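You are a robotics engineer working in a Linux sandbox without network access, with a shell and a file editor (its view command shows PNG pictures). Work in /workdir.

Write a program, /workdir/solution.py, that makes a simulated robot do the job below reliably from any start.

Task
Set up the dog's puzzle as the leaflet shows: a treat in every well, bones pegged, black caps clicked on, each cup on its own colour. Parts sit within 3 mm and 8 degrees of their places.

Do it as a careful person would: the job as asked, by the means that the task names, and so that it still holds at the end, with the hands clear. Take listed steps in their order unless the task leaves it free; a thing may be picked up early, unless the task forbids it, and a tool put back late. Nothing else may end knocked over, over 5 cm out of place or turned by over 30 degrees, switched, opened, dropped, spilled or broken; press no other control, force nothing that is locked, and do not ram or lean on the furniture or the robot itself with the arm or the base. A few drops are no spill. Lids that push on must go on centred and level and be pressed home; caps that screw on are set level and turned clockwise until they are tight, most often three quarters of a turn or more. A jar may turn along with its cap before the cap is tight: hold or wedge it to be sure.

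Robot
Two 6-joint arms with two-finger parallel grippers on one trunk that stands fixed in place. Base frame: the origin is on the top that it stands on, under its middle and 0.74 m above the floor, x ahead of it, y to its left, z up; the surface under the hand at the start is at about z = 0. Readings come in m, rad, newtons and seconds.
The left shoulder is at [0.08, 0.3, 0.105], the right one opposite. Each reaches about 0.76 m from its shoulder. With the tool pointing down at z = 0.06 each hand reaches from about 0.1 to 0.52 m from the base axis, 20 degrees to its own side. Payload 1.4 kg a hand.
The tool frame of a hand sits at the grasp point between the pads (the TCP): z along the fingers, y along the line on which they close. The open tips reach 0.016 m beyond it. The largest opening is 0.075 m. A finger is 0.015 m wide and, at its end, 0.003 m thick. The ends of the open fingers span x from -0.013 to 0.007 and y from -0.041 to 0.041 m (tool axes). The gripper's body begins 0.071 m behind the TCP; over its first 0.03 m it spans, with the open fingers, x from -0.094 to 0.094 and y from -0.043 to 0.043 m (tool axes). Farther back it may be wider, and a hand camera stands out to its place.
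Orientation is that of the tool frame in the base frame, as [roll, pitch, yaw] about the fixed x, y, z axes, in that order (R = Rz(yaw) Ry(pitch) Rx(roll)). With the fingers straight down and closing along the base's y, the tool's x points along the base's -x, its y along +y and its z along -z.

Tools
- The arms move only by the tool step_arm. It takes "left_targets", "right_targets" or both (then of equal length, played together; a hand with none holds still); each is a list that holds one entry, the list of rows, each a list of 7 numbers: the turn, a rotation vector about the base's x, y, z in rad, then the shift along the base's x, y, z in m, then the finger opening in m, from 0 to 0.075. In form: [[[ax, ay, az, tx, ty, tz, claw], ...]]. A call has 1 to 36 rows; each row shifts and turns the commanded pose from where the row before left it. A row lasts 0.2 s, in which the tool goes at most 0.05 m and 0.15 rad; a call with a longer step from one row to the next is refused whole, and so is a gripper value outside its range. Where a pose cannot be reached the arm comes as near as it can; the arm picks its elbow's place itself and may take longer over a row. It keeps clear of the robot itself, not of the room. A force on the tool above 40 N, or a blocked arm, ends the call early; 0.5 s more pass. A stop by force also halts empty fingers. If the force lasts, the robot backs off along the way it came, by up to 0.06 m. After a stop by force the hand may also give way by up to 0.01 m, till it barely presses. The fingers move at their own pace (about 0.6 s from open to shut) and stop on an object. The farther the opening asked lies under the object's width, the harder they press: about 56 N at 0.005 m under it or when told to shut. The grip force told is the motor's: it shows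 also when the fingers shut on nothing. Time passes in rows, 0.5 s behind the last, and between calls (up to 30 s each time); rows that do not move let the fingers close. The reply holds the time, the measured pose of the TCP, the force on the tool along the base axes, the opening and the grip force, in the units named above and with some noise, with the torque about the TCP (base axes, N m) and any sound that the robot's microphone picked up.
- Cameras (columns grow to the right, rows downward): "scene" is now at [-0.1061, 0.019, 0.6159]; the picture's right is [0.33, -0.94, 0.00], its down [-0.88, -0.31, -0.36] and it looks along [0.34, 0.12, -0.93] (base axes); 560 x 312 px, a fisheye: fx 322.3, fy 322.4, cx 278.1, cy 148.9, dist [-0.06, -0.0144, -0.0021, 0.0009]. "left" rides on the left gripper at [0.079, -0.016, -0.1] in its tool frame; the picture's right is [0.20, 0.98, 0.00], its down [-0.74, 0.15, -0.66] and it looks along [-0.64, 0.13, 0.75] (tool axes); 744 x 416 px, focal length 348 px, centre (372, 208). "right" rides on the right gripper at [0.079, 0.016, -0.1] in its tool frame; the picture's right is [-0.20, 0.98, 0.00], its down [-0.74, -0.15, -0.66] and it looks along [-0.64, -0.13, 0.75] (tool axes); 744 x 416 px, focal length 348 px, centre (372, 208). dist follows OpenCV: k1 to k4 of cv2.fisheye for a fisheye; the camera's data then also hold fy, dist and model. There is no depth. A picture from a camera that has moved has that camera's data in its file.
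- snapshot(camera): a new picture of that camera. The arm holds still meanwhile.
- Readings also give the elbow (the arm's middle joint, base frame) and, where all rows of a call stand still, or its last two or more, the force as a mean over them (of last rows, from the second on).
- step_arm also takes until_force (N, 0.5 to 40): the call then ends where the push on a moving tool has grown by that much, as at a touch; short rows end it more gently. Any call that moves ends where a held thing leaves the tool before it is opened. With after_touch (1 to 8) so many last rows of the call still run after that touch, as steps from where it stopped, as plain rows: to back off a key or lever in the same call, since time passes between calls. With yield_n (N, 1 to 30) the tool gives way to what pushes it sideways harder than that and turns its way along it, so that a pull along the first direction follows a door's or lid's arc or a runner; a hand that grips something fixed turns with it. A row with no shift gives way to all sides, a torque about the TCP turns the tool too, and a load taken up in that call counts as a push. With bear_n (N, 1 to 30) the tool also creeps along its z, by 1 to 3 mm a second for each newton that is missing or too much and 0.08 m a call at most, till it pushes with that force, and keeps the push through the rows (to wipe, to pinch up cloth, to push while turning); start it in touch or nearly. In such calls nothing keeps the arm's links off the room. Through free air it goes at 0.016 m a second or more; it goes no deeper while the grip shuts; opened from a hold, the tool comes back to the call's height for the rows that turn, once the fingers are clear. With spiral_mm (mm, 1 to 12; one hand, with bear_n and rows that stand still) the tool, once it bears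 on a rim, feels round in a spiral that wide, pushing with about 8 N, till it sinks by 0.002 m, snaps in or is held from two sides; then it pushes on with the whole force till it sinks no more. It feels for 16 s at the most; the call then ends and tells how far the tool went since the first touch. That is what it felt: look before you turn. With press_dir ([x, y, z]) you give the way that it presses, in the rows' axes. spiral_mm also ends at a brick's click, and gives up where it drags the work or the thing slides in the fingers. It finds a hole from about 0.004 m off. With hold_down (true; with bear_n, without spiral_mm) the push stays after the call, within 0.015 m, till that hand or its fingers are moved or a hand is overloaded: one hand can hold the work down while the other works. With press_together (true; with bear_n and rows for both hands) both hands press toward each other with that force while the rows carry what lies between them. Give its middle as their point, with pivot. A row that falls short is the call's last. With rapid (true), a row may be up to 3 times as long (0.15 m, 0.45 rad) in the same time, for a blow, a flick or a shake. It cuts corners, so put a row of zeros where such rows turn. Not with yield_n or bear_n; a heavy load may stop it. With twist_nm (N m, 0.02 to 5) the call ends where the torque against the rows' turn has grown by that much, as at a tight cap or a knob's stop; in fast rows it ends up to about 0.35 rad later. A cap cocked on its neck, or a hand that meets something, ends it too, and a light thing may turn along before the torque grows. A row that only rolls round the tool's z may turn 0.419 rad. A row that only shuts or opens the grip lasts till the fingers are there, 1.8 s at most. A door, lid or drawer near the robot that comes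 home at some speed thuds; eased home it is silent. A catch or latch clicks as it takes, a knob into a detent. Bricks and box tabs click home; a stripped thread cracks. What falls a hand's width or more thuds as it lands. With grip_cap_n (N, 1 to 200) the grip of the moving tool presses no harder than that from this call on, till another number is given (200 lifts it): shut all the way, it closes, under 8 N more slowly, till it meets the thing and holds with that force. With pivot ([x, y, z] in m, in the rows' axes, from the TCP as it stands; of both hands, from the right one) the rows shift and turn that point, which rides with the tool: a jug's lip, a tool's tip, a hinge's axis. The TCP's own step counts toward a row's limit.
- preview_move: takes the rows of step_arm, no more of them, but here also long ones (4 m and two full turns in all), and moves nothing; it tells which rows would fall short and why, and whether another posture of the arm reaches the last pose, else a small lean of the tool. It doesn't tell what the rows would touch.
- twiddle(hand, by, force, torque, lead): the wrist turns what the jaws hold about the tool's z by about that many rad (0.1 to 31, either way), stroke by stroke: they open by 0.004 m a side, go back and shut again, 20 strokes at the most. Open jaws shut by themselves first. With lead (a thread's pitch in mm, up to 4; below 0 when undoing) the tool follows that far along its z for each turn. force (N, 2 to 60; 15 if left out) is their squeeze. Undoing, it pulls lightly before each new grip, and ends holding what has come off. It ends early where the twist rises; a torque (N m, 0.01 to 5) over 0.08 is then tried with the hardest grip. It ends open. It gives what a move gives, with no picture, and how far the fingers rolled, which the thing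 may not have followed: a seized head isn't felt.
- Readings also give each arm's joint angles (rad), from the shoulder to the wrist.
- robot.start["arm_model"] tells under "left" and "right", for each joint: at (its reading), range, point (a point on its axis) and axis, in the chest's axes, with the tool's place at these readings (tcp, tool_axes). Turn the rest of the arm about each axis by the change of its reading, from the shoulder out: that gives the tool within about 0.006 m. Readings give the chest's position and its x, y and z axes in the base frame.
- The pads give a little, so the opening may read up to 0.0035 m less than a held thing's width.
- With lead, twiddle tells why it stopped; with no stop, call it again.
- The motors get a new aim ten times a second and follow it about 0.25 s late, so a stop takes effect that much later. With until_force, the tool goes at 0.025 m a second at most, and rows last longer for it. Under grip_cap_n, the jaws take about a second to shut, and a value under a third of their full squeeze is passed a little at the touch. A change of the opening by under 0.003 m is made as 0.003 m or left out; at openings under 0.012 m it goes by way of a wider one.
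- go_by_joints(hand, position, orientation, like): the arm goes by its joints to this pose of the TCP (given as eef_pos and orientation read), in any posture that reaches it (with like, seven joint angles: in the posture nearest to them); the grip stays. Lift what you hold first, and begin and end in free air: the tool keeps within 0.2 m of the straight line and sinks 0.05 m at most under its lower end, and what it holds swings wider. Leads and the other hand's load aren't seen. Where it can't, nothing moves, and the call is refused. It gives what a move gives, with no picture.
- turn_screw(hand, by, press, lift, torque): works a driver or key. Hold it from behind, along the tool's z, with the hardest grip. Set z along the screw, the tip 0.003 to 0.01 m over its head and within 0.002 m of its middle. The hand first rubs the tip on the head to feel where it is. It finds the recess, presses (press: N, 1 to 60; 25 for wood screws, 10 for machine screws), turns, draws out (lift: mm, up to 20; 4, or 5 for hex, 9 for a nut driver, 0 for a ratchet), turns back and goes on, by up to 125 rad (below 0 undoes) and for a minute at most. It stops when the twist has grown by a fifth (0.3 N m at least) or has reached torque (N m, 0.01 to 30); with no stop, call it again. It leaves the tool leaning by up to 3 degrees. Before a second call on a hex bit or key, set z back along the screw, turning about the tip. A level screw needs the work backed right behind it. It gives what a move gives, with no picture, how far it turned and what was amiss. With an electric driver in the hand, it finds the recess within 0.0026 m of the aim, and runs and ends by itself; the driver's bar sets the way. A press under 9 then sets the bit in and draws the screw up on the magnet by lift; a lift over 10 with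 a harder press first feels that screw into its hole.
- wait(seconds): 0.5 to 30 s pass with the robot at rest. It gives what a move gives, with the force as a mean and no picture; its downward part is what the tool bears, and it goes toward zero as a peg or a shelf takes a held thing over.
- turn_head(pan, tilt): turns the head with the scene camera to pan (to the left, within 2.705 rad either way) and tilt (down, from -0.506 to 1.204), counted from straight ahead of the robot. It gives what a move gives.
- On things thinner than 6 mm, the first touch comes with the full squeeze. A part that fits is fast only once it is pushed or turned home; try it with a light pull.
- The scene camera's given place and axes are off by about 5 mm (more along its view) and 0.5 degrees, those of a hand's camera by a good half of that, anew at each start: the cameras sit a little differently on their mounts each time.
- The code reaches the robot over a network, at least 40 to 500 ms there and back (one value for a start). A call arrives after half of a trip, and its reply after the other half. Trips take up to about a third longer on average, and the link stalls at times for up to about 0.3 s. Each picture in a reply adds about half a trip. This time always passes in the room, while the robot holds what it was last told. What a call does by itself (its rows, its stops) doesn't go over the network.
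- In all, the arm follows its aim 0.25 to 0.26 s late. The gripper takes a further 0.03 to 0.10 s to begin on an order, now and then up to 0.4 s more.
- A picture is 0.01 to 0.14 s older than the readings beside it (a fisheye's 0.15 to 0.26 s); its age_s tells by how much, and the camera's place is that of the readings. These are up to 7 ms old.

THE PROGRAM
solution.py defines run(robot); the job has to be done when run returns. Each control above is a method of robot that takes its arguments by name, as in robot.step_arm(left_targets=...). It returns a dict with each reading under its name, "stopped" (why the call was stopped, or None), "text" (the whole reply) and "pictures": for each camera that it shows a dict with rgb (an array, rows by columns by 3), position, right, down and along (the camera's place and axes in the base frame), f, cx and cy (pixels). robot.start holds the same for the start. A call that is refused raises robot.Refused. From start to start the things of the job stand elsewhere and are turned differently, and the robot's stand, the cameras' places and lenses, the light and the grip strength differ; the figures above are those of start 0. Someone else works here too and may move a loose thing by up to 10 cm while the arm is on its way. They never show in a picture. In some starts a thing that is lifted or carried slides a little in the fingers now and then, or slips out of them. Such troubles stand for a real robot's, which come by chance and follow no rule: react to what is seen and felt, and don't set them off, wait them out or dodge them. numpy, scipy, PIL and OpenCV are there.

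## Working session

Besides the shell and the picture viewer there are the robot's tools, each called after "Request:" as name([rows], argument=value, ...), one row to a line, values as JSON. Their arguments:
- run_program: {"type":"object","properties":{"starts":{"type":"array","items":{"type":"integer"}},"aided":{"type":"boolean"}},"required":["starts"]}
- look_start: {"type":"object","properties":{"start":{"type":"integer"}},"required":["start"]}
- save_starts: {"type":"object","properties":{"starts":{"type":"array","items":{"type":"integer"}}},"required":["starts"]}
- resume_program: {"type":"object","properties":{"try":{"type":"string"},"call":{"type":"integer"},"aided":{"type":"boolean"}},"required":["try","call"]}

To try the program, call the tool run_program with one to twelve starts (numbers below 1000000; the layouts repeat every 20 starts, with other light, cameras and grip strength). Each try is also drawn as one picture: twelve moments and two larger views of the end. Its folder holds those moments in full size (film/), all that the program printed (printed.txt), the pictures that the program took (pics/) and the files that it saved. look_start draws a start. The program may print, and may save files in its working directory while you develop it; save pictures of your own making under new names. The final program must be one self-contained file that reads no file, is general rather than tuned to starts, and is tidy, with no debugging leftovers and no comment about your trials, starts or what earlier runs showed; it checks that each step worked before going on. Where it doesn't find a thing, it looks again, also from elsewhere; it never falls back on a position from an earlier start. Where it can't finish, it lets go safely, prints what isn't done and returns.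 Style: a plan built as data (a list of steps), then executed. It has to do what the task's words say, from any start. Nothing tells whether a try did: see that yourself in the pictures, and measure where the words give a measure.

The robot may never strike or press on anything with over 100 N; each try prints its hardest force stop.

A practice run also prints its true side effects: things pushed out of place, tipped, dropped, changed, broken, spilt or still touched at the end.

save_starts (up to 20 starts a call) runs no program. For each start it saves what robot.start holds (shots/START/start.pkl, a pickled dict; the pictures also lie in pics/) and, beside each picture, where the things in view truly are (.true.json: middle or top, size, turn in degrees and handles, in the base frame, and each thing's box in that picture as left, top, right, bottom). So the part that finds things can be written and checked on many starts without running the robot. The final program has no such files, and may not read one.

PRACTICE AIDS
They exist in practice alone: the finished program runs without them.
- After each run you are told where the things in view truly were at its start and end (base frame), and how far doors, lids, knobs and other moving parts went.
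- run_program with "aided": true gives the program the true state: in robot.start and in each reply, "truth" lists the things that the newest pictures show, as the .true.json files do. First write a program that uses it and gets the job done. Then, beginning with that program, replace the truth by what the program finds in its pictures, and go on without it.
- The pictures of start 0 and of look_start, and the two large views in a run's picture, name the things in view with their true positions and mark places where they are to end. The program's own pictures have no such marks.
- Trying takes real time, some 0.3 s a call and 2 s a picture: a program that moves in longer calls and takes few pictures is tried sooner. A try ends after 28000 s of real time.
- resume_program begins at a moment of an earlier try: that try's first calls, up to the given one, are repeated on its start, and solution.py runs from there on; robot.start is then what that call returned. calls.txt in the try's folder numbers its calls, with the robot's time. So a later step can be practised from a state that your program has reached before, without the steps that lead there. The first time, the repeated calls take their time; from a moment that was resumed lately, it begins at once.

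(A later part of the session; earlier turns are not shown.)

```bash
cd /workdir; cat src/d_survey.py
```

```text
# ------------------------------------------------------------------------------ looking around

CELL = 0.002
MAP_X, MAP_Y = np.arange(0.66, -0.07, -CELL), np.arange(0.9, -0.9, -CELL)
MAP = np.stack([*np.meshgrid(MAP_X, MAP_Y, indexing="ij"), np.zeros((len(MAP_X), len(MAP_Y)))], -1)
SPOT_HEIGHT = 0.024     # of the plane on which parts are looked for
BALL = unit(np.array([p for p in product((-1, 0, 1), repeat=3) if any(p)], float))


def map_point(column, row, height=0.0):
    return np.array([MAP_X[0] - CELL * row, MAP_Y[0] - CELL * column, height])


def map_cell(points):
    """The rows and the columns of points."""
    cells = np.round(([MAP_X[0], MAP_Y[0]] - points[..., :2]) / CELL).astype(int)
    return tuple(np.moveaxis(np.clip(cells, 0, np.array(MAP.shape[:2]) - 1), -1, 0))


def disc(cells):
    return cv2.getStructuringElement(cv2.MORPH_ELLIPSE, (cells, cells))


def smooth(image, metres):
    return cv2.GaussianBlur(image, (0, 0), metres / CELL)


def opened(mask, cells):
    return cv2.morphologyEx(np.uint8(mask), cv2.MORPH_OPEN, disc(cells)) > 0


def grown(mask, cells):
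    return cv2.dilate(np.uint8(mask), disc(cells)) > 0


def blobs(mask):
    """The connected parts of a mask as arrays of (column, row), the largest first."""
    _, labels = cv2.connectedComponents(np.uint8(mask))
    rows, columns = np.nonzero(labels)
    order = np.argsort(labels[rows, columns], kind="stable")
    cuts = np.flatnonzero(np.diff(labels[rows, columns][order])) + 1
    parts = np.split(np.stack([columns, rows], 1)[order], cuts)
    return sorted((part for part in parts if len(part)), key=len, reverse=True)


def from_above(view, height):
    """The picture laid out on a level plane, and which cells of that map the view shows."""
    pixels = view.project(MAP + Z * height)
    ahead = (MAP + Z * height - view.pose[0]) @ view.pose[1][:, 2] > 0.02
    return sample(view.rgb, pixels), view.shows(pixels, border=1) & ahead


def hide_arm(view, hand, q):
    pose, points, _ = links(hand, q)
    base, shoulder, elbow, wrist, palm, _ = points
    bend = elbow + 0.06 * unit(np.cross(np.cross(wrist - elbow, shoulder - elbow), -(wrist - elbow)))
    for a, b in [(base * [1, 1, 0], shoulder), (shoulder, elbow), (elbow, bend), (bend, wrist), (wrist, palm),
                 (palm, carry(pose, [-0.044, 0, -0.09]))]:
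        for part in np.linspace(0, 0.75, 4):
            view.hide(np.vstack([a + (b - a) * t + 0.05 * BALL for t in (part, part + 0.25)]))
    view.hide(carry(pose, list(product((-0.1, 0.11), (-0.055, 0.055), (-0.13, -0.06)))))
    view.hide(carry(pose, [*product((-0.06, 0.02), (-0.07, 0.07), [-0.06]),
                           *product((-0.02, 0.02), (-0.055, 0.055), [0.03])]))


def level_pose(pose, height):
    return np.append(pose[0][:2], height), about_z(heading(pose[1][:, 0]))


def turned_in_view(view, pose, shift, roll=0.0):
    """The pose at which a thing shows shifted by some pixels, and rolled about the line of sight."""
    sight = pose[0] - view.pose[0]
    target = view.on_plane(view.project(pose[0]) + shift, pose[0][2]) - view.pose[0]
    rotation = swing(sight, target) @ turn(roll * unit(sight))
    return view.pose[0] + rotation @ sight, rotation @ pose[1]


def find_board(view):
    """The board's rough pose and the colours of its rings, or None."""
    rgb, seen = from_above(view, BOARD_TOP)
    hsv = to_hsv(rgb)
    blue = seen & (likeness(hsv, "blue") > 0.5)
    patches = [cv2.minAreaRect(np.float32(cells)) for saturation in (0.25, 0.32, 0.39, 0.46)
               for cells in blobs(opened(blue & (hsv[..., 1] > saturation), 3))[:1]]
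    misfits = [norm(np.sort(size) * CELL - 2 * BOARD_HALF) for _, size, _ in patches]
    if min(misfits, default=np.inf) > 0.06:
        return None
    corners = np.array([map_point(*c, BOARD_TOP) for c in cv2.boxPoints(patches[np.argmin(misfits)])])
    short = min(corners[1] - corners[0], corners[2] - corners[1], key=norm)
    annulus = np.vstack([r * level(np.arange(16) * np.pi / 8) for r in (0.017, 0.022)])
    options = []
    for yaw in (heading(short), heading(-short)):
        pose = corners.mean(0), about_z(yaw)
        hsv = sample(view.hsv, view.project(carry(pose, np.array(RINGS)[:, None] + annulus)))
        match = np.array([likeness(hsv, colour).mean(1) for colour in CUP_COLOURS])
        order = max(permutations(range(4)), key=lambda p: match[p, range(4)].sum())
        options.append((match[order, range(4)].min(), pose, [CUP_COLOURS[i] for i in order]))
    weakest_ring, pose, colours = max(options, key=lambda option: option[0])
    log('weakest ring %.2f' % weakest_ring)  #D
    return (pose, colours) if weakest_ring > 0.1 else None


def search_and_fit(view, outline, pose, information, span, rolls=(0.0,)):
    """Fits an outline that may show up to span pixels off."""
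    options = []
    for roll in rolls:
        shifts, scores = search_shifts(view, outline, turned_in_view(view, pose, 0, roll), span, max(2.0, span / 24))
        options.append((scores.max(), turned_in_view(view, pose, shifts[scores.argmax()], roll)))
    start = max(options, key=lambda option: option[0])[1]
    reaches = (12, 8, 5, 3, 2, 2) if view.fisheye is None else (4, 3, 2, 2)
    return fit_outline([view], outline, start, information, reaches, prior=pose)


def white_balance(views, board):
    """The gains by which a camera shows the mat beside the board in its own grey."""
    beside = np.array(list(product(np.arange(-0.08, 0.12, 0.01), np.arange(-0.3, 0.3, 0.01), [MAT_TOP - BOARD_TOP])))
    beside = carry(board, beside[np.abs(beside[:, 1]) > BOARD_HALF[1] + 0.03])
    rgb = np.vstack([sample(view.rgb, view.project(beside))[view.shows(view.project(beside))] for view in views])
    rgb = rgb[rgb.min(1) > 0.65 * rgb.max(1)]
    return np.clip(MAT_GREY / np.median(rgb / rgb[:, 1:2], 0), 0.85, 1.18) if len(rgb) > 50 else 1.0


def filled(cells):
    """The mask of the hull of some map cells."""
    return cv2.fillConvexPoly(np.zeros(MAP.shape[:2], np.uint8), cv2.convexHull(np.int32(cells)), 1) > 0


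def within(box, points, margin=0.0):
    """Which points lie over a box (pose, half sizes)."""
    return (np.abs(carry(inverse(box[0]), points))[..., :2] < box[1][:2] + margin).all(-1)


def board_box(board):
    return shifted(board, -Z * BOARD_TOP / 2), np.append(BOARD_HALF, BOARD_TOP / 2)


class Table:
    """What stays on the table: the mat with its stands, the leaflet and other clutter, from head camera views."""
    CLUTTER_HEIGHT, LEAFLET_LEAN = 0.1, 0.38

    def __init__(self, views, board):
        rgb, seen = from_above(views[0], MAT_TOP / 2)
        for view in views[1:]:
            other, also = from_above(view, MAT_TOP / 2)
            rgb, seen = np.where(seen[..., None], rgb, other), seen | also
        hsv = to_hsv(smooth(rgb, 0.002))
        wood, grey, white = (seen & (likeness(hsv, colour) > 0.5) for colour in ("wood", "neutral", "white"))
        self.top = filled(np.vstack([b for b in blobs(opened(wood, 9)) if len(b) > 6000]))
        trunk = TRUNK.distances(MAP.reshape(-1, 3) + Z * 0.03, floor=-1)
        self.trunk = trunk.reshape(seen.shape) < 0.007
        self.mat = self.fit_mat(smooth(np.float32(wood) - grey, 0.002), board)
        logs = np.log(smooth(rgb, 0.002) + 12)
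        grain = np.abs(logs - smooth(logs, 0.008))
        tint = np.abs((logs - smooth(logs, 0.008)) @ [1, -1, 0])
        odd = (np.abs((hsv[..., 0] - np.median(hsv[wood, 0]) + 180) % 360 - 180) > 7.5) | (hsv[..., 1] < 0.16)
        odd |= (grain[..., 1] > 0.13) | (smooth(tint, 0.003) > 0.035)
        odd &= seen & ~within(self.mat, MAP, 0.004) & ~grown(self.trunk, 15)
        free = views[0].seen_from(views[0].pose)
        for kind, pose, score in spot_large_parts(free, self.top, self.mat, CUPS.values(), False):
            if score > (0.6 if kind.shape.colour == "yellow" else 0.45):
                free.hide(carry(pose, kind.shape.corners), margin=2)
        odd &= from_above(free, MAT_TOP / 2)[1] | ~from_above(views[0], MAT_TOP / 2)[1]
        self.boxes, self.clutter = [], np.zeros_like(seen)
        self.columns = [[*foot[:2], STAND_RADIUS, STAND_TOP, True] for foot in carry(self.mat[0], PEG_STANDS)]
        for cells in blobs(binary_fill_holes(opened(smooth(np.float32(odd), 0.007) > 0.5, 19))):
            if len(cells) * CELL**2 > 0.005:
                mask = np.zeros_like(seen)
                mask[cells[:, 1], cells[:, 0]] = True
                self.clutter |= mask
                abreast = within(self.mat, MAP * Y + X * self.mat[0][0][0])
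                paper = MAP[opened(mask & white & odd & abreast, 3)] + Z * MAT_TOP / 2
                if len(paper) < len(cells) / 2 or not self.add_leaflet(paper, views[0].pose[0]):
                    self.add_heap(mask)

    @staticmethod
    def fit_mat(woodiness, board):
        """The rectangle round the board along whose sides most grey gives way to wood."""
        slopes = -np.dstack([*np.gradient(woodiness), 0 * woodiness]) @ board[1]
        border = norm(slopes) > 0.1
        local, slopes, options = carry(inverse(board), MAP[border]), slopes[border], []
        for yaw in np.arange(-0.3, 0.3, 0.004):
            sides, votes = [], 0
            for axis, sign in product((0, 1), (-1, 1)):
                outward = sign * about_z(yaw)[:, axis]
                bounds = np.arange(BOARD_HALF[axis], 0.55, CELL)
                counts, _ = np.histogram(local @ outward, bounds, weights=slopes @ outward)
                counts = np.convolve(counts, [1, 2, 2, 2, 1], "same")
                sides.append(sign * (bounds[counts.argmax()] + CELL / 2))
                votes += counts.max()
            options.append((votes, yaw, np.reshape(sides, (2, 2))))
        _, yaw, sides = max(options, key=lambda option: option[0])
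        axes = board[1] @ about_z(yaw)
        return (board[0] * [1, 1, 0] + axes[:, :2] @ sides.mean(1), axes), np.append(np.ptp(sides, axis=1) / 2, MAT_TOP)

    def add_leaflet(self, points, eye):
        """Takes a wide white patch behind the mat for the leaflet, which leans back. Tells whether it did."""
        near = np.percentile(carry(inverse(self.mat[0]), points)[:, 0], 1)
        foot = chain(self.mat[0], (X * near, about_y(self.LEAFLET_LEAN)))
        points, eye = carry(inverse(foot), points), carry(inverse(foot), eye)
        across = (eye + (points - eye) * eye[0] / (eye[0] - points[:, :1]))[:, 1]
        left, right = np.percentile(across, [0.3, 99.7])
        if near < 0.1 or right - left < 0.2:
            return False
        half = np.array([0.08, (right - left) / 2 + 0.004, 0.3])
        self.boxes.append(((carry(foot, [half[0] - 0.003, (left + right) / 2, 0.9 * half[2]]), foot[1]), half))
        return True

    def add_heap(self, mask):
        """Something of unknown shape, taken to be highest in its middle. Its fringe may be just shadow."""
        depth = cv2.distanceTransform(np.uint8(mask), cv2.DIST_L2, 3)[::8, ::8] * CELL
        for point, inward in zip(MAP[::8, ::8][depth > 0.005], depth[depth > 0.005]):
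            self.columns.append([*point[:2], 0.011, min(0.025 + 2.2 * inward, self.CLUTTER_HEIGHT), inward > 0.025])

    def heights(self, point, board, margin=0.0):
        """The heights of the surfaces that may lie under a point known to within the margin."""
        found = []
        for box, height in ((board_box(board), BOARD_TOP), (self.mat, MAT_TOP)):
            if within(box, point, margin):
                found.append(height)
            if within(box, point, -margin):
                return found
        return found + [0.0]


def standing_out(channel, size, radius, spare=1):
    """By how much each spot of a map exceeds its surroundings all round, but for some spare directions."""
    steps = np.round(level(np.arange(12) * np.pi / 6)[:, :2] * radius / CELL).astype(int)
    around = np.array([np.roll(blurred, step, (0, 1)) for blurred in [smooth(channel, 0.003)] for step in steps])
    return np.maximum(smooth(channel, size) - np.sort(around, axis=0)[-1 - spare], 0)


def spot_small_parts(view, allowed):
    """Treats by their red core or pale body, caps as dark spots, pegs as orange ones: (kind, point, score)."""
    rgb, seen = from_above(view, SPOT_HEIGHT)
    red, green, blue = np.log(np.moveaxis(rgb, -1, 0) + 12)
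    middle, wide = to_hsv(smooth(rgb, 0.003)), to_hsv(smooth(rgb, 0.006))
    pale = np.minimum(green, green - 2 * (0.4 - red + blue))
    core = standing_out(red - green, 0.002, 0.01) * likeness(wide, "warm")
    body = standing_out(pale, 0.005, 0.023) * likeness(wide, "warm")
    orange = standing_out(red - (green + blue) / 2, 0.005, 0.022, 2) * likeness(middle, "orange")
    dark = standing_out(-np.maximum.reduce([red, green, blue]), 0.005, 0.025) * likeness(middle, "black")
    evidence = {TREAT: core / 0.2 + body / 0.5 - np.maximum(orange - 0.3, 0) * 8,
                CAP: dark / 0.5,
                PEG: orange / 0.45}
    for kind, score in evidence.items():
        peaks = (score >= cv2.dilate(score, disc(15))) & (score > 0.12) & allowed & ~grown(~seen, 7)
        for row, column in np.argwhere(peaks):
            yield kind, map_point(column, row, SPOT_HEIGHT), np.tanh(score[row, column])


def attitudes(kind, fallen):
    """Ways in which a part may rest on a level surface."""
    if not kind.round:
        return [about_z(a) @ about_y(flip) for a in np.arange(24) * np.pi / 12 for flip in (0, np.pi)[:1 + fallen]]
    sides = [lying(kind, a) for a in np.arange(6 if kind.reversible else 12) * np.pi / 6]
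    return [np.eye(3)] + (sides + [about_y(np.pi)][kind.reversible:] if fallen else [])


def seeds(cells, area):
    """The middle of a patch and, if it is larger than one part, points spread over it."""
    found = [cells.mean(0)]
    for _ in range(min(int(1.5 * len(cells) * CELL**2 / area), 8) if len(cells) * CELL**2 > area else 0):
        far = cells[norm(cells[:, None] - np.array(found)).min(1).argmax()]
        found.append(cells[norm(cells - far) * CELL < 0.8 * np.sqrt(area)].mean(0))
    return [map_point(*seed, MAT_TOP) for seed in found]


def spot_large_parts(view, allowed, mat, kinds, fallen):
    """Cups and bones, by their outline at patches of their colour: (kind, pose, score)."""
    rgb, seen = from_above(view, SPOT_HEIGHT)
    hsv = to_hsv(rgb)
    on_mat = hsv[within(mat, MAP) & seen, 2]
    pale = min(1.4 * np.median(on_mat), 0.85) if len(on_mat) > 1000 else 0.55
    for kind in kinds:
        coloured = (likeness(hsv, kind.shape.colour) > 0.5) & (hsv[..., 2] > pale * (kind is BONE))
        for cells in blobs(opened(allowed & seen & binary_fill_holes(coloured), 9))[:5]:
            for centre in seeds(cells, 0.007 if kind is BONE else 0.0035):
                span, options = norm(view.project(centre + 0.026 * X) - view.project(centre)), []
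                for axes in attitudes(kind, fallen):
                    pose = resting(kind, centre, axes)
                    shifts, scores = search_shifts(view, kind.shape, pose, span, span / 8)
                    position = view.on_plane(view.project(pose[0]) + shifts[scores.argmax()], pose[0][2])
                    options.append((kind, (position, axes), scores.max()))
                for _, pose, _ in sorted(options, key=lambda option: -option[2])[:3]:
                    prior = spread(0.01, 0.01, 0.001, 0.01, 0.01, 0.2)
                    pose = fit_outline([view], kind.shape, pose, prior, (4, 3, 2)).pose
                    options.append((kind, pose, search_shifts(view, kind.shape, pose, 0)[1][0]))
                yield max(options, key=lambda option: option[2])


def overlap(a, b):
    """Whether two parts are too near each other to be both there."""
    return norm((a.pose[0] - b.pose[0])[:2]) < 0.4 * (a.kind.width + b.kind.width) + 0.024 * (a.kind is b.kind is BONE)


def spot_parts(view, kinds, table, board, seated, untouched):
    """Everything in a view that may be a loose part. Once parts have been handled, they may have fallen anywhere."""
    allowed = ~grown(~table.top, 25) & ~table.trunk & grown(~table.clutter, 19) & (from_arms(MAP) < 0.66)
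    if untouched:
        allowed &= ~within(board_box(board), MAP, -0.004)
    found = [(kind, (point - Z * 0.004, np.eye(3)), score)
             for kind, point, score in spot_small_parts(view, allowed) if kind in kinds]
    eye = view.pose[0]
    behind = eye + (MAP + Z * SPOT_HEIGHT - eye) * (eye[2] - MAT_TOP / 2) / (eye[2] - SPOT_HEIGHT)
    found += spot_large_parts(view, allowed & ~table.clutter & ~table.clutter[map_cell(behind)], table.mat,
                              [kind for kind in (BONE, *CUPS.values()) if kind in kinds], not untouched)
    fringe, parts = grown(table.clutter, 9), []
    for kind, pose, score in sorted(found, key=lambda spot: -spot[2]):
        pixel = view.project(pose[0])
        ground = max(table.heights(pose[0], board)[0], MAT_TOP * within(table.mat, pose[0], 0.015))
        part = Part(kind, (view.on_plane(pixel, resting(kind, Z * ground, pose[1])[0][2]), pose[1]), score)
        by_clutter = fringe[map_cell(view.on_plane(pixel, MAT_TOP / 2))]
        if ground == BOARD_TOP and kind in (TREAT, CAP) or by_clutter and kind not in CUPS.values():
            part.score *= 0.4
        on_ring = norm(carry(board, RINGS) - view.on_plane(pixel, BOARD_TOP)).min() < RING_RADIUS
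        is_ring = on_ring and kind not in (TREAT, PEG)
        if not is_ring and not any(overlap(part, other) for other in parts if other.kind is kind):
            parts.append(part)
    free = view.seen_from(view.pose)
    for part in seated:
        free.hide(carry(part.pose, part.kind.shape.corners), margin=1)
    parts = [part for part in parts if free.shows(view.project(part.pose[0]), border=1)]
    for kind in (*CUPS.values(), PEG, BONE, TREAT, CAP):
        missing = KIT[kind] - sum(part.kind is kind for part in seated)
        for part in sorted((part for part in parts if part.kind is kind), key=lambda part: -part.score):
            if not free.shows(view.project(part.pose[0]), border=1):
                part.score *= 0.3
            elif missing <= 0:
                part.score = 0.4 + (part.score - 0.4) * (0.1 if part.score > 0.4 else 1)
            elif part.score > 0.45:
                missing -= 1
                free.hide(carry(part.pose, kind.shape.corners), margin=1)
    return [part for part in parts if part.score > 0.15]


# --------------------------------------------------------------------------------- looking closely

def in_sight(view, points):
    """Which points a hand camera sees well enough to make out a part."""
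    return view.shows(view.project(points), border=25) & (norm(points - view.pose[0]) < 0.35)


def refined(view, kind, pose, loose=0.0):
    """Fits a resting part; a loose one may lie higher or lower, and lean more."""
    lean = 0.03 + 0.3 * loose
    prior = spread(0.01, 0.01, 0.001 + 0.004 * loose, lean, lean, 0.2)
    fit = fit_outline([view], kind.shape, pose, prior, (5, 3, 2, 2))
    part = Part(kind, (fit.pose[0], axes_along(fit.pose[1][:, 2]) if kind.round else fit.pose[1]))
    shown = fit.count / len(kind.shape(carry(inverse(fit.pose), view.pose[0])))
    part.score = fit.score * min(1, shown / 0.7)
    if kind in (TREAT, CAP):
        part.score += face_evidence(view, part) * min(1, part.score / 0.3)
    return part


def face_evidence(view, part):
    """What the colour of a treat or a cap, and the end of it that shows, add to the score of its fit.

    That end is evenly lit, and has a dark core or bore unless it is a cap's top.
    """
    def colour(pixels):
        return to_hsv(np.median(sample(view.rgb, pixels[None])[0], 0))

    around, middle = level(np.arange(24) * np.pi / 12), view.project(part.pose[0])
    size = 0.011 * view.focal[0] / norm(part.pose[0] - view.pose[0])
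    body, ground = (np.vstack([middle + around[:, :2] * size * scale for scale in scales])
                    for scales in ([0.7], [1.7, 2.2]))
    wood = likeness(sample(view.hsv, ground[None])[0], "wood") > 0.5
    body, ground = colour(body), colour(ground[wood] if part.kind is TREAT and wood.mean() > 0.15 else ground)
    own = COLOUR_INDEX["black" if part.kind is CAP else "biscuit"]
    facing = unit(carry(inverse(part.pose), view.pose[0]))[2]
    radii = np.array([0.0025, 0.0055, 0.0078])[:, None, None]
    rings = view.project(carry(part.pose, radii * around + Z * np.sign(facing) * part.kind.half))
    shade = np.log(sample(view.rgb, rings)[..., 1] + 6)
    shows = np.clip((abs(facing) - 0.15) / 0.25, 0, 1)
    end = np.clip((np.median(shade[2]) - np.median(shade[0]) - 0.25) / 0.2, -1, 1)
    if part.kind is TREAT:
        return 0.3 * (stands_out(body, ground, own, 1.0) - 0.8) + 0.15 * shows * end
    if facing > 0:
        end = np.clip((0.3 - np.ptp(np.percentile(shade, [8, 92]))) / 0.15, -1, 1)
    elif facing < -0.5:
        end = min(end, 4 * stands_out(colour(rings[2]), ground, own, 1.0) - 2.5)
    return 0.3 * (stands_out(body, ground, own, 1.0) - 1) + 0.13 * (shows * end + 0.7 * shows - 0.9)


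def measure(view, guess, span, table, board):
    """The best fit of a part that lies within span of the guess, in any way in which it may rest."""
    kind, centre = guess.kind, guess.pose[0]
    pixel, pixels = view.project(centre), span * view.focal[0] / norm(centre - view.pose[0])

    def placed(axes, ground):
        height = resting(kind, Z * ground, axes)[0][2]
        start = view.on_plane(pixel, height), axes
        shifts, scores = search_shifts(view, kind.shape, start, pixels, max(2.0, pixels / 14))
        return scores.max(), (view.on_plane(pixel + shifts[scores.argmax()], height), axes)

    def fitted(pose, loose):
        part = refined(view, kind, pose, loose)
        lowest = carry(part.pose, kind.shape.corners)[:, 2].min()
        heights = table.heights(part.pose[0], board, 0.008 + kind.width * loose)
        sag = min((height - lowest for height in heights), key=abs)
        part.sag = sag * (abs(sag) < 0.007)
        part.pose = shifted(part.pose, Z * part.sag)
        part.score -= 0.08 * loose + 0.15 * (abs(sag) > 0.004)
        if guess.doubt < 0.006 and not kind.reversible:
            part.score += 0.03 * part.pose[1][:, 2] @ guess.pose[1][:, 2]
        return part

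    def best_of(ways, count, loose):
        options = sorted((placed(axes, ground) for axes, ground in ways), key=lambda option: -option[0])
        return [fitted(pose, loose) for _, pose in options[:count]]

    grounds = table.heights(centre, board, span + kind.width / 2)
    parts = best_of(product(attitudes(kind, True), grounds), 9, 0.0)
    if guess.doubt < 0.004:
        as_guessed = guess.pose[1], carry(guess.pose, kind.shape.corners)[:, 2].min()
        parts += best_of([as_guessed], 1, float(guess.tilt > 0.1))
    if len(grounds) > 1 or grounds[0] == BOARD_TOP:
        base = np.eye(3) if kind.round else max(parts, key=lambda part: part.score).pose[1]
        leans = (0.25, 0.45, 0.65) if kind.round else (0.12, 0.25)
        leaning = [turn(level(a) * lean) @ base for a in np.arange(8) * np.pi / 4 for lean in leans]
        parts += best_of(product(leaning, grounds), 9, 1.0)
    log('   options', *['%.2f t%d z%d' % (p.score, np.degrees(p.tilt), p.pose[0][2] * 1000) for p in parts])  #D
    return max(parts, key=lambda part: part.score)


def well_is_filled(view, seat, rim):
    """Whether a well shows the warm colour of a treat's top, which may lie in deep shade."""
    top = np.vstack([r * level(np.arange(16) * np.pi / 8) for r in (0.002, 0.004, 0.006, 0.008)]) + Z * TREAT.half
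    points = carry(seat, top)
    rays = view.pose[0] - points
    mouth = points + rays * (rim - points[:, 2:]) / rays[:, 2:]
    pixels = view.project(points[norm((mouth - seat[0])[:, :2]) < WELL_RADIUS - 0.002])
    pixels = pixels[view.shows(pixels)]
    if len(pixels) < 8:
        return False
    red, _, blue = sample(view.rgb, pixels).T + 6
    log('   well', len(pixels), np.percentile(red / blue, [10, 25, 50, 90]).round(2).tolist(), int(red.mean()))  #D
    return np.percentile(red / blue, 25) > 1.3


def measure_held(view, mount, part):
    """A held part in the tool's frame. It is taken to have slid or swung only where that fits clearly better.

    A cap's tilt hardly shows and a hole behind a peg's tip misleads, so their fits are not free to turn by a little.
    """
    def slid(pitch, spin):
        pose = part.pose[0], about_y(pitch) @ part.pose[1] @ about_z(spin)
        shifts, scores = search_shifts(view, part.kind.shape, pose, 30)
        best = (scores * (1 - norm(shifts) / 150)).argmax()
        pose = shifted(pose, view.pose[1][:, :2] @ shifts[best] * metres)
        return scores[best] * (1 - 0.2 * np.hypot(pitch, spin)), pose, pitch

    def fitted(pose, pitch=0):
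        freedom = 0.05 if part.kind in (CAP, PEG) and not pitch else 1
        information = spread(0.002, 0.0005, 0.0015, *np.array([0.04, 0.1, 0.06]) * freedom)
        return fit_outline([view], part.kind.shape, pose, information, (6, 4, 3, 2, 2), prior=(part.pose[0], pose[1]))

    view, metres = view.seen_from(mount), norm(part.pose[0] - mount[0]) / view.focal[0]
    near = fitted(part.pose)
    swings = product(np.arange(-2, 3) / 4, [0])
    if part.kind is BONE and near.score < 0.45:
        swings = product(np.arange(-5, 6) / 10, np.arange(-2, 3) / 10)
    far = fitted(*max((slid(*angles) for angles in swings), key=lambda option: option[0])[1:])
    swung = norm(difference(far.pose, near.pose)[3:])
    fit = far if far.score > near.score + 0.08 + (0.55 if part.kind is CAP else 0.3) * swung else near
    return Part(part.kind, fit.pose, fit.score)
```

```bash
cd /workdir; cat src/e_room.py src/f_moves.py
```

```text
# ------------------------------------------------------------------------------- keeping clear

def strewn(corners, spacing):
    """Points along a chain of corners."""
    corners = np.array(corners, float)
    return np.vstack([np.linspace(a, b, int(norm(b - a) / spacing) + 2) for a, b in zip(corners, corners[1:])])


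SHADOW_ROOM = 0.004     # the least room that is reckoned round a thing which may not be there
FAR_TIP, FAR_KINK = BACK_TIP * [0, 1, 1] - X * 0.0079, BACK_KINK * [0, 1, 1] - X * 0.029
FINGER_POINTS = np.vstack([strewn(edge, 0.008) for edge in (
    [PAD_ROOT_NEAR, PAD_TIP_NEAR, PAD_TIP_FAR, PAD_ROOT_FAR],
    [BACK_HEEL, BACK_ROOT, BACK_KINK, BACK_TIP, FAR_TIP, FAR_KINK, BACK_ROOT - X * 0.058, BACK_HEEL - X * 0.065],
    [(BACK_TIP + FAR_TIP) / 2, (BACK_KINK + FAR_KINK) / 2, BACK_ROOT - X * 0.03])])
BODY_POINTS = np.array([*product(np.linspace(-0.094, 0.01, 6), np.linspace(-0.06, 0.06, 6), [-0.071]),
                        *product([-0.102], np.linspace(-0.06, 0.06, 5), [-0.06]),
                        *product((-0.096, -0.044, 0.012), (-0.06, 0.0, 0.06), [-0.1]),
                        *product((0.062, 0.096), (-0.032, 0.0, 0.032), (-0.087, -0.122)),
                        *product((-0.09, 0.03), (-0.04, 0.04), (-0.16, -0.2))])


def finger_points(gap):
    return np.vstack([on_finger(FINGER_POINTS, side, gap) for side in (1, -1)])


def hand_points(gap):
    return np.vstack([finger_points(gap), BODY_POINTS])


def to_segment(points, a, b):
    along = np.clip((points - a) @ (b - a) / ((b - a) @ (b - a)), 0, 1)
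    return norm(points - a - along[..., None] * (b - a))


def outside(*excesses):
    """Distance to a solid from how far a point lies beyond each of its bounds; below 0 inside."""
    return np.sqrt(sum(np.maximum(e, 0) ** 2 for e in excesses)) + np.minimum(np.maximum.reduce(excesses), 0)


def to_box(points, box):
    return outside(*(np.abs(carry(inverse(box[0]), points)) - box[1]).T)


@dataclass
class Room:
    """What stands in the way: columns (as of a part), boxes (pose, half sizes), rods (a, b, radius), and the mat."""
    columns: np.ndarray
    boxes: list
    rods: list = ()
    mat: tuple = None

    def distances(self, points, floor=0.0, reach=0.04):
        """How far each point is from the nearest thing but the mat; columns beyond the reach may be left out."""
        nearest = points[:, 2] - floor
        for box in self.boxes:
            nearest = np.minimum(nearest, to_box(points, box))
        for a, b, radius in self.rods:
            nearest = np.minimum(nearest, to_segment(points, a, b) - radius)
        radii = reach + self.columns[:, 2:3]
        near = self.columns[((self.columns[:, :2] + radii > points[:, :2].min(0))
                             & (self.columns[:, :2] - radii < points[:, :2].max(0))).all(1)]
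        low = points[:, 2] < near[:, 3].max(initial=-1) + reach
        if low.any():
            x, y, z = points[low].T[:, :, None]
            gaps = outside(np.hypot(x - near[:, 0], y - near[:, 1]) - near[:, 2], z - near[:, 3])
            gaps = np.where(near[:, 4], gaps, np.maximum(gaps, SHADOW_ROOM))
            nearest[low] = np.minimum(nearest[low], gaps.min(1))
        return nearest


FEET = {hand: ((arm_base(hand) * [1, 1, 0], np.eye(3)), np.array([0.033, 0.102, 0.054])) for hand in SIDE}
TRUNK = Room(np.array([[0, 0, 0.048, 0.048, True]] + [[*arm_base(hand)[:2], 0.03, 0.1, True] for hand in SIDE]),
             list(FEET.values()),
             [(np.array([0.016, 0.0, 0.05]), np.array([-0.192, 0.0, 0.5]), 0.024)]
             + [(arm_base(hand) + Z * 0.02, arm_base(hand) + Z * 0.03, 0.04) for hand in SIDE])
SHELL_POINTS = {hand: np.array([*product(np.linspace(-0.091, 0, 7), np.linspace(-0.061, 0.061, 5), (-0.06, -0.1)),
                                *product((0.074, 0.091), np.array([-0.03, -0.018, -0.007]) * side, (-0.105, -0.133)),
                                *product((-0.088, -0.035), (-0.04, 0.04), (-0.13, -0.16, -0.2))])
                for hand, side in SIDE.items()}


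def room_to_spare(room, arm, q, points):
    """The distances from points of the tool to the room and the trunk, and to the mat."""
    points = carry(arm.calibration.tool(q), points)
    return np.minimum(room.distances(points), TRUNK.distances(points, floor=-1)), to_box(points, room.mat)


def room_to_itself(hand, q, gap):
    """How far the hand is from where the robot, which goes by its readings, keeps it clear of itself."""
    pose, (base, shoulder, elbow, *_), axes = links(hand, q)
    points = carry(pose, np.vstack([finger_points(gap), SHELL_POINTS[hand]]))
    inner = 0.019 * np.cross(axes[1], unit(elbow - shoulder))
    return min(TRUNK.distances(points, floor=-1).min() - 0.006,
               *(to_box(points, foot).min() - 0.016 for owner, foot in FEET.items() if owner != hand),
               to_segment(points, shoulder + inner, elbow + inner).min() - 0.034,
               norm(points - (0.35 * base + 0.65 * shoulder + Z * 0.0245)).min() - 0.048)


# --------------------------------------------------------------------------- grasps and routes

FINGER_PLAY = 0.012
RISE = 0.04     # how far the hand lifts a part before it travels
HOVER = 0.012   # how far above the board's fittings a part arrives


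class Grasps:
    """Ways to grip a part: tool poses in the part's frame, by grasp and by spin round the axis of a round part.

    Each option is a tool pose, the part's width there, and a cost.
    """

    def __init__(self, kind, options):
        points, axes, self.widths, self.costs = map(np.array, zip(*options))
        spins = np.array([about_z(a) for a in np.arange(24 if kind.round else 1) * np.pi / 12])
        self.points, self.axes = np.einsum("sij,gj->gsi", spins, points), spins @ axes[:, None]


def grasp_options(kind):
    """Grips across a part; small parts can also be taken by their ends, and a fallen peg by its shank."""
    yaws = np.arange(1 if kind.round else 24) * np.pi / 12
    for pitch, yaw in product(np.radians(range(-175, 181, 5) if kind.round else range(-20, 41, 10)), yaws):
        axes = tool_axes(yaw, pitch)
        drop = max(axes[2] @ (PAD - corner) for corner in (PAD_TIP_NEAR, PAD_TIP_FAR))
        height, width = (kind.floor + drop, kind.width) if abs(pitch) < 1.7 else kind.waist
        yield Z * height - axes @ PAD, axes, width, 0.4 * min(abs(pitch - 0.15), 1.0) ** 2
    ends = [(0.0, 0.2), (0.007, 0.6)] if kind in (TREAT, CAP) else [(0.0, 1.0)] * (kind is PEG)
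    for side, (short, cost) in product((1, -1), ends):
        axes = about_x(side * np.pi / 2)
        yield -axes @ (PAD + Z * short), axes, 2 * kind.half, cost
    for pitch in np.radians(range(-120, -75, 10)) if kind is PEG else ():
        axes = tool_axes(0.0, pitch)
        yield Z * -0.013 - axes @ PAD, axes, 0.0076, 1.0


GRASPS = {kind: Grasps(kind, grasp_options(kind)) for kind in KIT}


def backed_off(tool, distance):
    """The tool pose moved away from a part, halfway between straight up and back along the fingers."""
    return shifted(tool, unit(Z - tool[1][:, 2]) * distance)


def tightness(spare, least, enough):
    """Grows from 0 toward 1 as the room to spare shrinks, and is inf below the least."""
    return np.where(spare < least, np.inf, np.maximum(1 - spare / enough, 0) ** 2)


def crowding(arm, room, tool, gap, rise):
    """How tight the room is for the open hand at a pose and on its way there. A fingertip may brush the mat's edge."""
    points, cost = hand_points(gap), 0.0
    is_finger = points[:, 2] > -0.03
    way = tool, shifted(tool, Z * 0.005), backed_off(tool, RISE / 2), backed_off(tool, RISE), shifted(tool, Z * rise)
    for pose in way:
        q = arm.joints(pose)
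        if q is None:
            return np.inf
        spare, over_mat = room_to_spare(room, arm, q, points)
        body, own = np.minimum(spare, over_mat)[~is_finger].min(), room_to_itself(arm.hand, q, gap)
        cost = max(cost, tightness(spare[is_finger].min(), 0.001, 0.0015 if pose is tool else 0.008) * 4
                   + tightness(over_mat[is_finger].min(), -0.006, 0.002) * 0.25
                   + tightness(body, 0.0005, 0.018) * 2.5 + tightness(body, 0.0005, SHADOW_ROOM) * 5
                   + tightness(own, 0.003, 0.025) * 4 + tightness(own, 0.003, 0.009) * 10)
        if cost == np.inf:
            break
    return cost


class Station:
    """A pose at which a part is to be taken or let go, and what each grasp costs there.

    A cost is only a lower bound until tool() has checked the room for that grasp.
    """
    SOFT_MARGINS = np.array([0.3, 0.3, 0.5, 0.25, 0.3, 0.35])

    def __init__(self, grasps, pose, room, floor=0.0, rest=None, step=None):
        self.grasps, self.pose, self.room, self.floor, self.rest, self.step = grasps, pose, room, floor, rest, step
        self.rise = step.entry - step.fall + HOVER if step else RISE
        self.tables, self.tools = {}, {}

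    def table(self, arm):
        """By grasp and spin, the arm's strain and its sum with the nearness of the floor; by grasp, the cost."""
        if arm not in self.tables:
            points, axes = carry(self.pose, self.grasps.points), self.pose[1] @ self.grasps.axes
            lean, most = np.arccos(np.clip(-axes[..., 2, 2], -1, 1)), self.step.lean if self.step else 1.1
            strains, upright = np.full(lean.shape, np.inf), lean < most
            points, axes, lean = points[upright], axes[upright], lean[upright]
            slant = 0.5 * lean**2 + (lean / most) ** 4 + 6 * axes[:, 2, 1] ** 2
            strains[upright] = slant + self.strain(arm, points, axes)
            if self.rest is None:
                camera_rise = axes[:, 2] @ unit(CAMERA_MOUNT[arm.hand][0] - PAD)
                strains[upright] += 2 * tightness(camera_rise, 0.2 if self.step else -1, 0.55)
            bounds = strains.copy()
            over_floor = points[:, 2] + (axes[:, 2] @ BODY_POINTS.T).min(1) - self.floor
            bounds[upright] += tightness(over_floor, SHADOW_ROOM, 0.018) * 2.5
            self.tables[arm] = strains, bounds, bounds.min(1)
        return self.tables[arm]

    def strain(self, arm, points, axes):
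        """How awkward tool poses are for an arm, at the part and above it. It likes to stay as it is."""
        values, cost = arm.calibration.values, 0.0
        for up in (0, self.rise):
            q = solve_joints(arm.hand, (points + Z * up - values[Calibration.STAND], axes)) - values[Calibration.ZERO]
            cost += tightness(joint_margins(q), 0.09, self.SOFT_MARGINS).sum(1) + 0.04 * np.nan_to_num(q[:, 5]) ** 2
            cost += 3 * sum(np.abs(q - refused).max(1) < 0.25 for refused in arm.refused)
        if norm(arm.pose[0] - self.pose[0]) < 0.08:
            cost -= 0.7 * (np.einsum("nij,ij", axes, arm.pose[1]) > 1 + 2 * np.cos(0.3))
        return cost

    def costs(self, arm):
        return self.table(arm)[2]

    def tool(self, arm, grasp):
        """The tool pose of a grasp at its best spin."""
        if (arm, grasp) not in self.tools:
            (strains, bounds, costs), best = self.table(arm), (np.inf, None)
            for spin in np.argsort(bounds[grasp]):
                if bounds[grasp, spin] >= best[0]:
                    break
                tool = chain(self.pose, (self.grasps.points[grasp, spin], self.grasps.axes[grasp, spin]))
                gap = self.grasps.widths[grasp] + FINGER_PLAY
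                cost = strains[grasp, spin] + crowding(arm, self.room, tool, gap, self.rise)
                best = min(best, (max(cost, bounds[grasp, spin]), tool), key=lambda option: option[0])
            costs[grasp], self.tools[arm, grasp] = best
        return self.tools[arm, grasp]


@dataclass
class Move:
    """Taking a part at one station and letting it go at another."""
    arm: Arm
    grasp: int
    source: Station
    goal: Station

    @property
    def take(self):
        return self.source.tool(self.arm, self.grasp)

    @property
    def leave(self):
        return self.goal.tool(self.arm, self.grasp)

    @property
    def width(self):
        return self.source.grasps.widths[self.grasp]

    @property
    def cost(self):
        if self.take is None or self.leave is None:
            return np.inf
        return (self.source.costs(self.arm) + self.source.grasps.costs + self.goal.costs(self.arm))[self.grasp]


def likeliest_way(arms, sources, goal, stopovers):
    """The moves to the goal that are cheapest as far as is known: their cost, their tolls, and the moves.

    A stopover is a station to let go at, the station at which the part then rests, and a toll.
    """
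    def costs(stations):
        return np.array([[station.costs(arm) for arm in arms] for station in stations])

    leaves, takes, tolls = zip((goal, goal, 0.0), *stopovers)
    leaving, taking = costs(leaves), costs(takes) + goal.grasps.costs
    to_go = leaving[0]
    for _ in range(3):
        after = np.append(0.0, (tolls + (taking + to_go).min((1, 2)))[1:])
        to_go = (leaving + after[:, None, None]).min(0)
    least, toll, moves = (costs(sources) + goal.grasps.costs + to_go).min(), 0.0, []
    while least < np.inf and not (moves and moves[-1].goal is goal):
        totals = costs(sources) + goal.grasps.costs + to_go
        source, arm, grasp = np.unravel_index(totals.argmin(), totals.shape)
        stop = (leaving[:, arm, grasp] + after).argmin()
        moves.append(Move(arms[arm], grasp, sources[source], leaves[stop]))
        sources, toll = [takes[stop]], toll + tolls[stop]
    return least, toll, moves


def best_way(arms, sources, goal, stopovers=()):
    """The cost and the moves of a cheap way to the goal for which there is room."""
    best = np.inf, []
    for tried in range(600):
        least, cost, moves = likeliest_way(arms, sources, goal, stopovers)
        if least >= best[0] - 0.005 * tried:
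            break
        for move in moves:
            cost += move.cost if cost < best[0] else np.inf
        best = min(best, (cost, moves), key=lambda way: way[0])
    log('  way %.2f after %d' % (best[0], tried), [(m.arm.hand[0], int(m.grasp), np.int32(m.goal.pose[0][:2] * 1000).tolist()) for m in best[1]])  #D
    return best


def viewpoints(arm, target, least):
    """Postures in which the hand camera sees a point beyond the fingers, from no nearer than least.

    Gives the joints, the camera's places, and how poor each view is.
    """
    grid = np.meshgrid(np.arange(-0.9, 0.95, 0.15), np.arange(0.13, 0.52, 0.04), (0.1, 0.135, 0.17, 0.22, 0.28),
                       np.arange(-1.8, 1.85, 0.3), np.arange(-0.45, 0.95, 0.15))
    aside, radius, height, yaw, lean = (values.ravel() for values in grid)
    base, values, mount = arm_base(arm.hand), arm.calibration.values, arm.calibration.mount
    bearing = heading(target - base) + aside
    positions = base * [1, 1, 0] + level(bearing) * radius[:, None] + Z * height[:, None]
    axes = Rotation.from_euler("ZY", np.stack([bearing + yaw, np.pi - lean], 1)).as_matrix()
    eyes = positions + axes @ mount[0]
    local = np.einsum("nij,ni->nj", axes, target - eyes) @ mount[1]
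    off_centre = norm((local[:, :2] / np.maximum(local[:, 2:], 0.01) - [0, -0.24]) * [1, 3.5])
    q = solve_joints(arm.hand, (positions - values[Calibration.STAND], axes)) - values[Calibration.ZERO]
    good = (off_centre < 0.6) & (norm(local) > least) & (joint_margins(q).min(1) > 0.15) & (q[:, 0] < 1.9)
    slant = 1 - unit(eyes - target)[:, 2]
    return q[good], eyes[good], (norm(local) + 0.08 * off_centre + 0.02 * np.abs(q[:, 5]) + 0.6 * slant**2)[good]


def is_roomy(arm, q, room):
    spare = np.min(room_to_spare(room, arm, q, hand_points(FULL_GAP)))
    return min(spare, room_to_itself(arm.hand, q, FULL_GAP)) > 0.035


def tucked(arm, bearing, radius=0.27, height=0.2, lean=0.33):
    """The joints with the hand drawn in and up; the bearing counts outward from straight ahead."""
    yaw = bearing * SIDE[arm.hand]
    return arm.joints((arm_base(arm.hand) * [1, 1, 0] + level(yaw) * radius + Z * height, tool_axes(yaw, lean)))


def ways_out(arm, q):
    """Chains of stops that lead up and away from a posture."""
    position, axes = arm.calibration.tool(q)
    across = level(heading(position - arm_base(arm.hand)) - np.pi / 2)
    raised = (arm.joints((position + Z * 0.05, turn(across * lean) @ axes), 0.05) for lean in np.arange(0, 0.7, 0.1))
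    raised = [stop for stop in raised if stop is not None][:1]
    bearing = max(-q[0], -1.2)
    tucks = [tucked(arm, bearing), tucked(arm, bearing, 0.35, 0.23, 0.7)]
    ways = [[], raised] + [[stop, np.append(0.9, stop[1:])] for stop in raised if stop[0] > 1.2]
    return ways + [way + [tuck] for tuck in tucks if tuck is not None for way in ways]


def route(arm, goal, room):
    """The stops of a short way to the goal's joints that keeps the hand and what it holds well clear."""
    def spare(q):
        return min(np.min(room_to_spare(room, arm, q, points)), room_to_itself(arm.hand, q, gap) - 0.004)

    def leg(a, b):
        key = a.tobytes() + b.tobytes()
        if key not in legs:
            length = np.abs(a - b) @ [0.3, 0.3, 0.3, 0.2, 0.15, 0.08]
            spares = np.array([spare(q) for q in np.linspace(a, b, int(length / 0.02) + 3)[1:]])
            legs[key] = length + 0.03 + 0.5 * tightness(spares, least, 0.03).sum()
        return legs[key]

    def cost(stops):
        return sum(map(leg, [arm.q] + stops, stops))

    gap = max(arm.gap, arm.opening)
    points = hand_points(gap)
    if arm.held:
        corners = arm.held.kind.shape.corners
        points = np.vstack([points, carry(arm.held.pose, corners[::len(corners) // 60])])
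    legs, least = {}, min(0.008, spare(arm.q) - 0.002, spare(goal) - 0.002)
    best = [goal]
    if cost(best) > 0.25:
        detours = (out + back[::-1] + [goal] for out in ways_out(arm, arm.q) for back in ways_out(arm, goal))
        best = min(detours, key=cost)
    if cost(best) == np.inf:
        arm.refused.append(goal)
        raise NoWay(f"the {arm.hand} arm has no free way")
    return best
```

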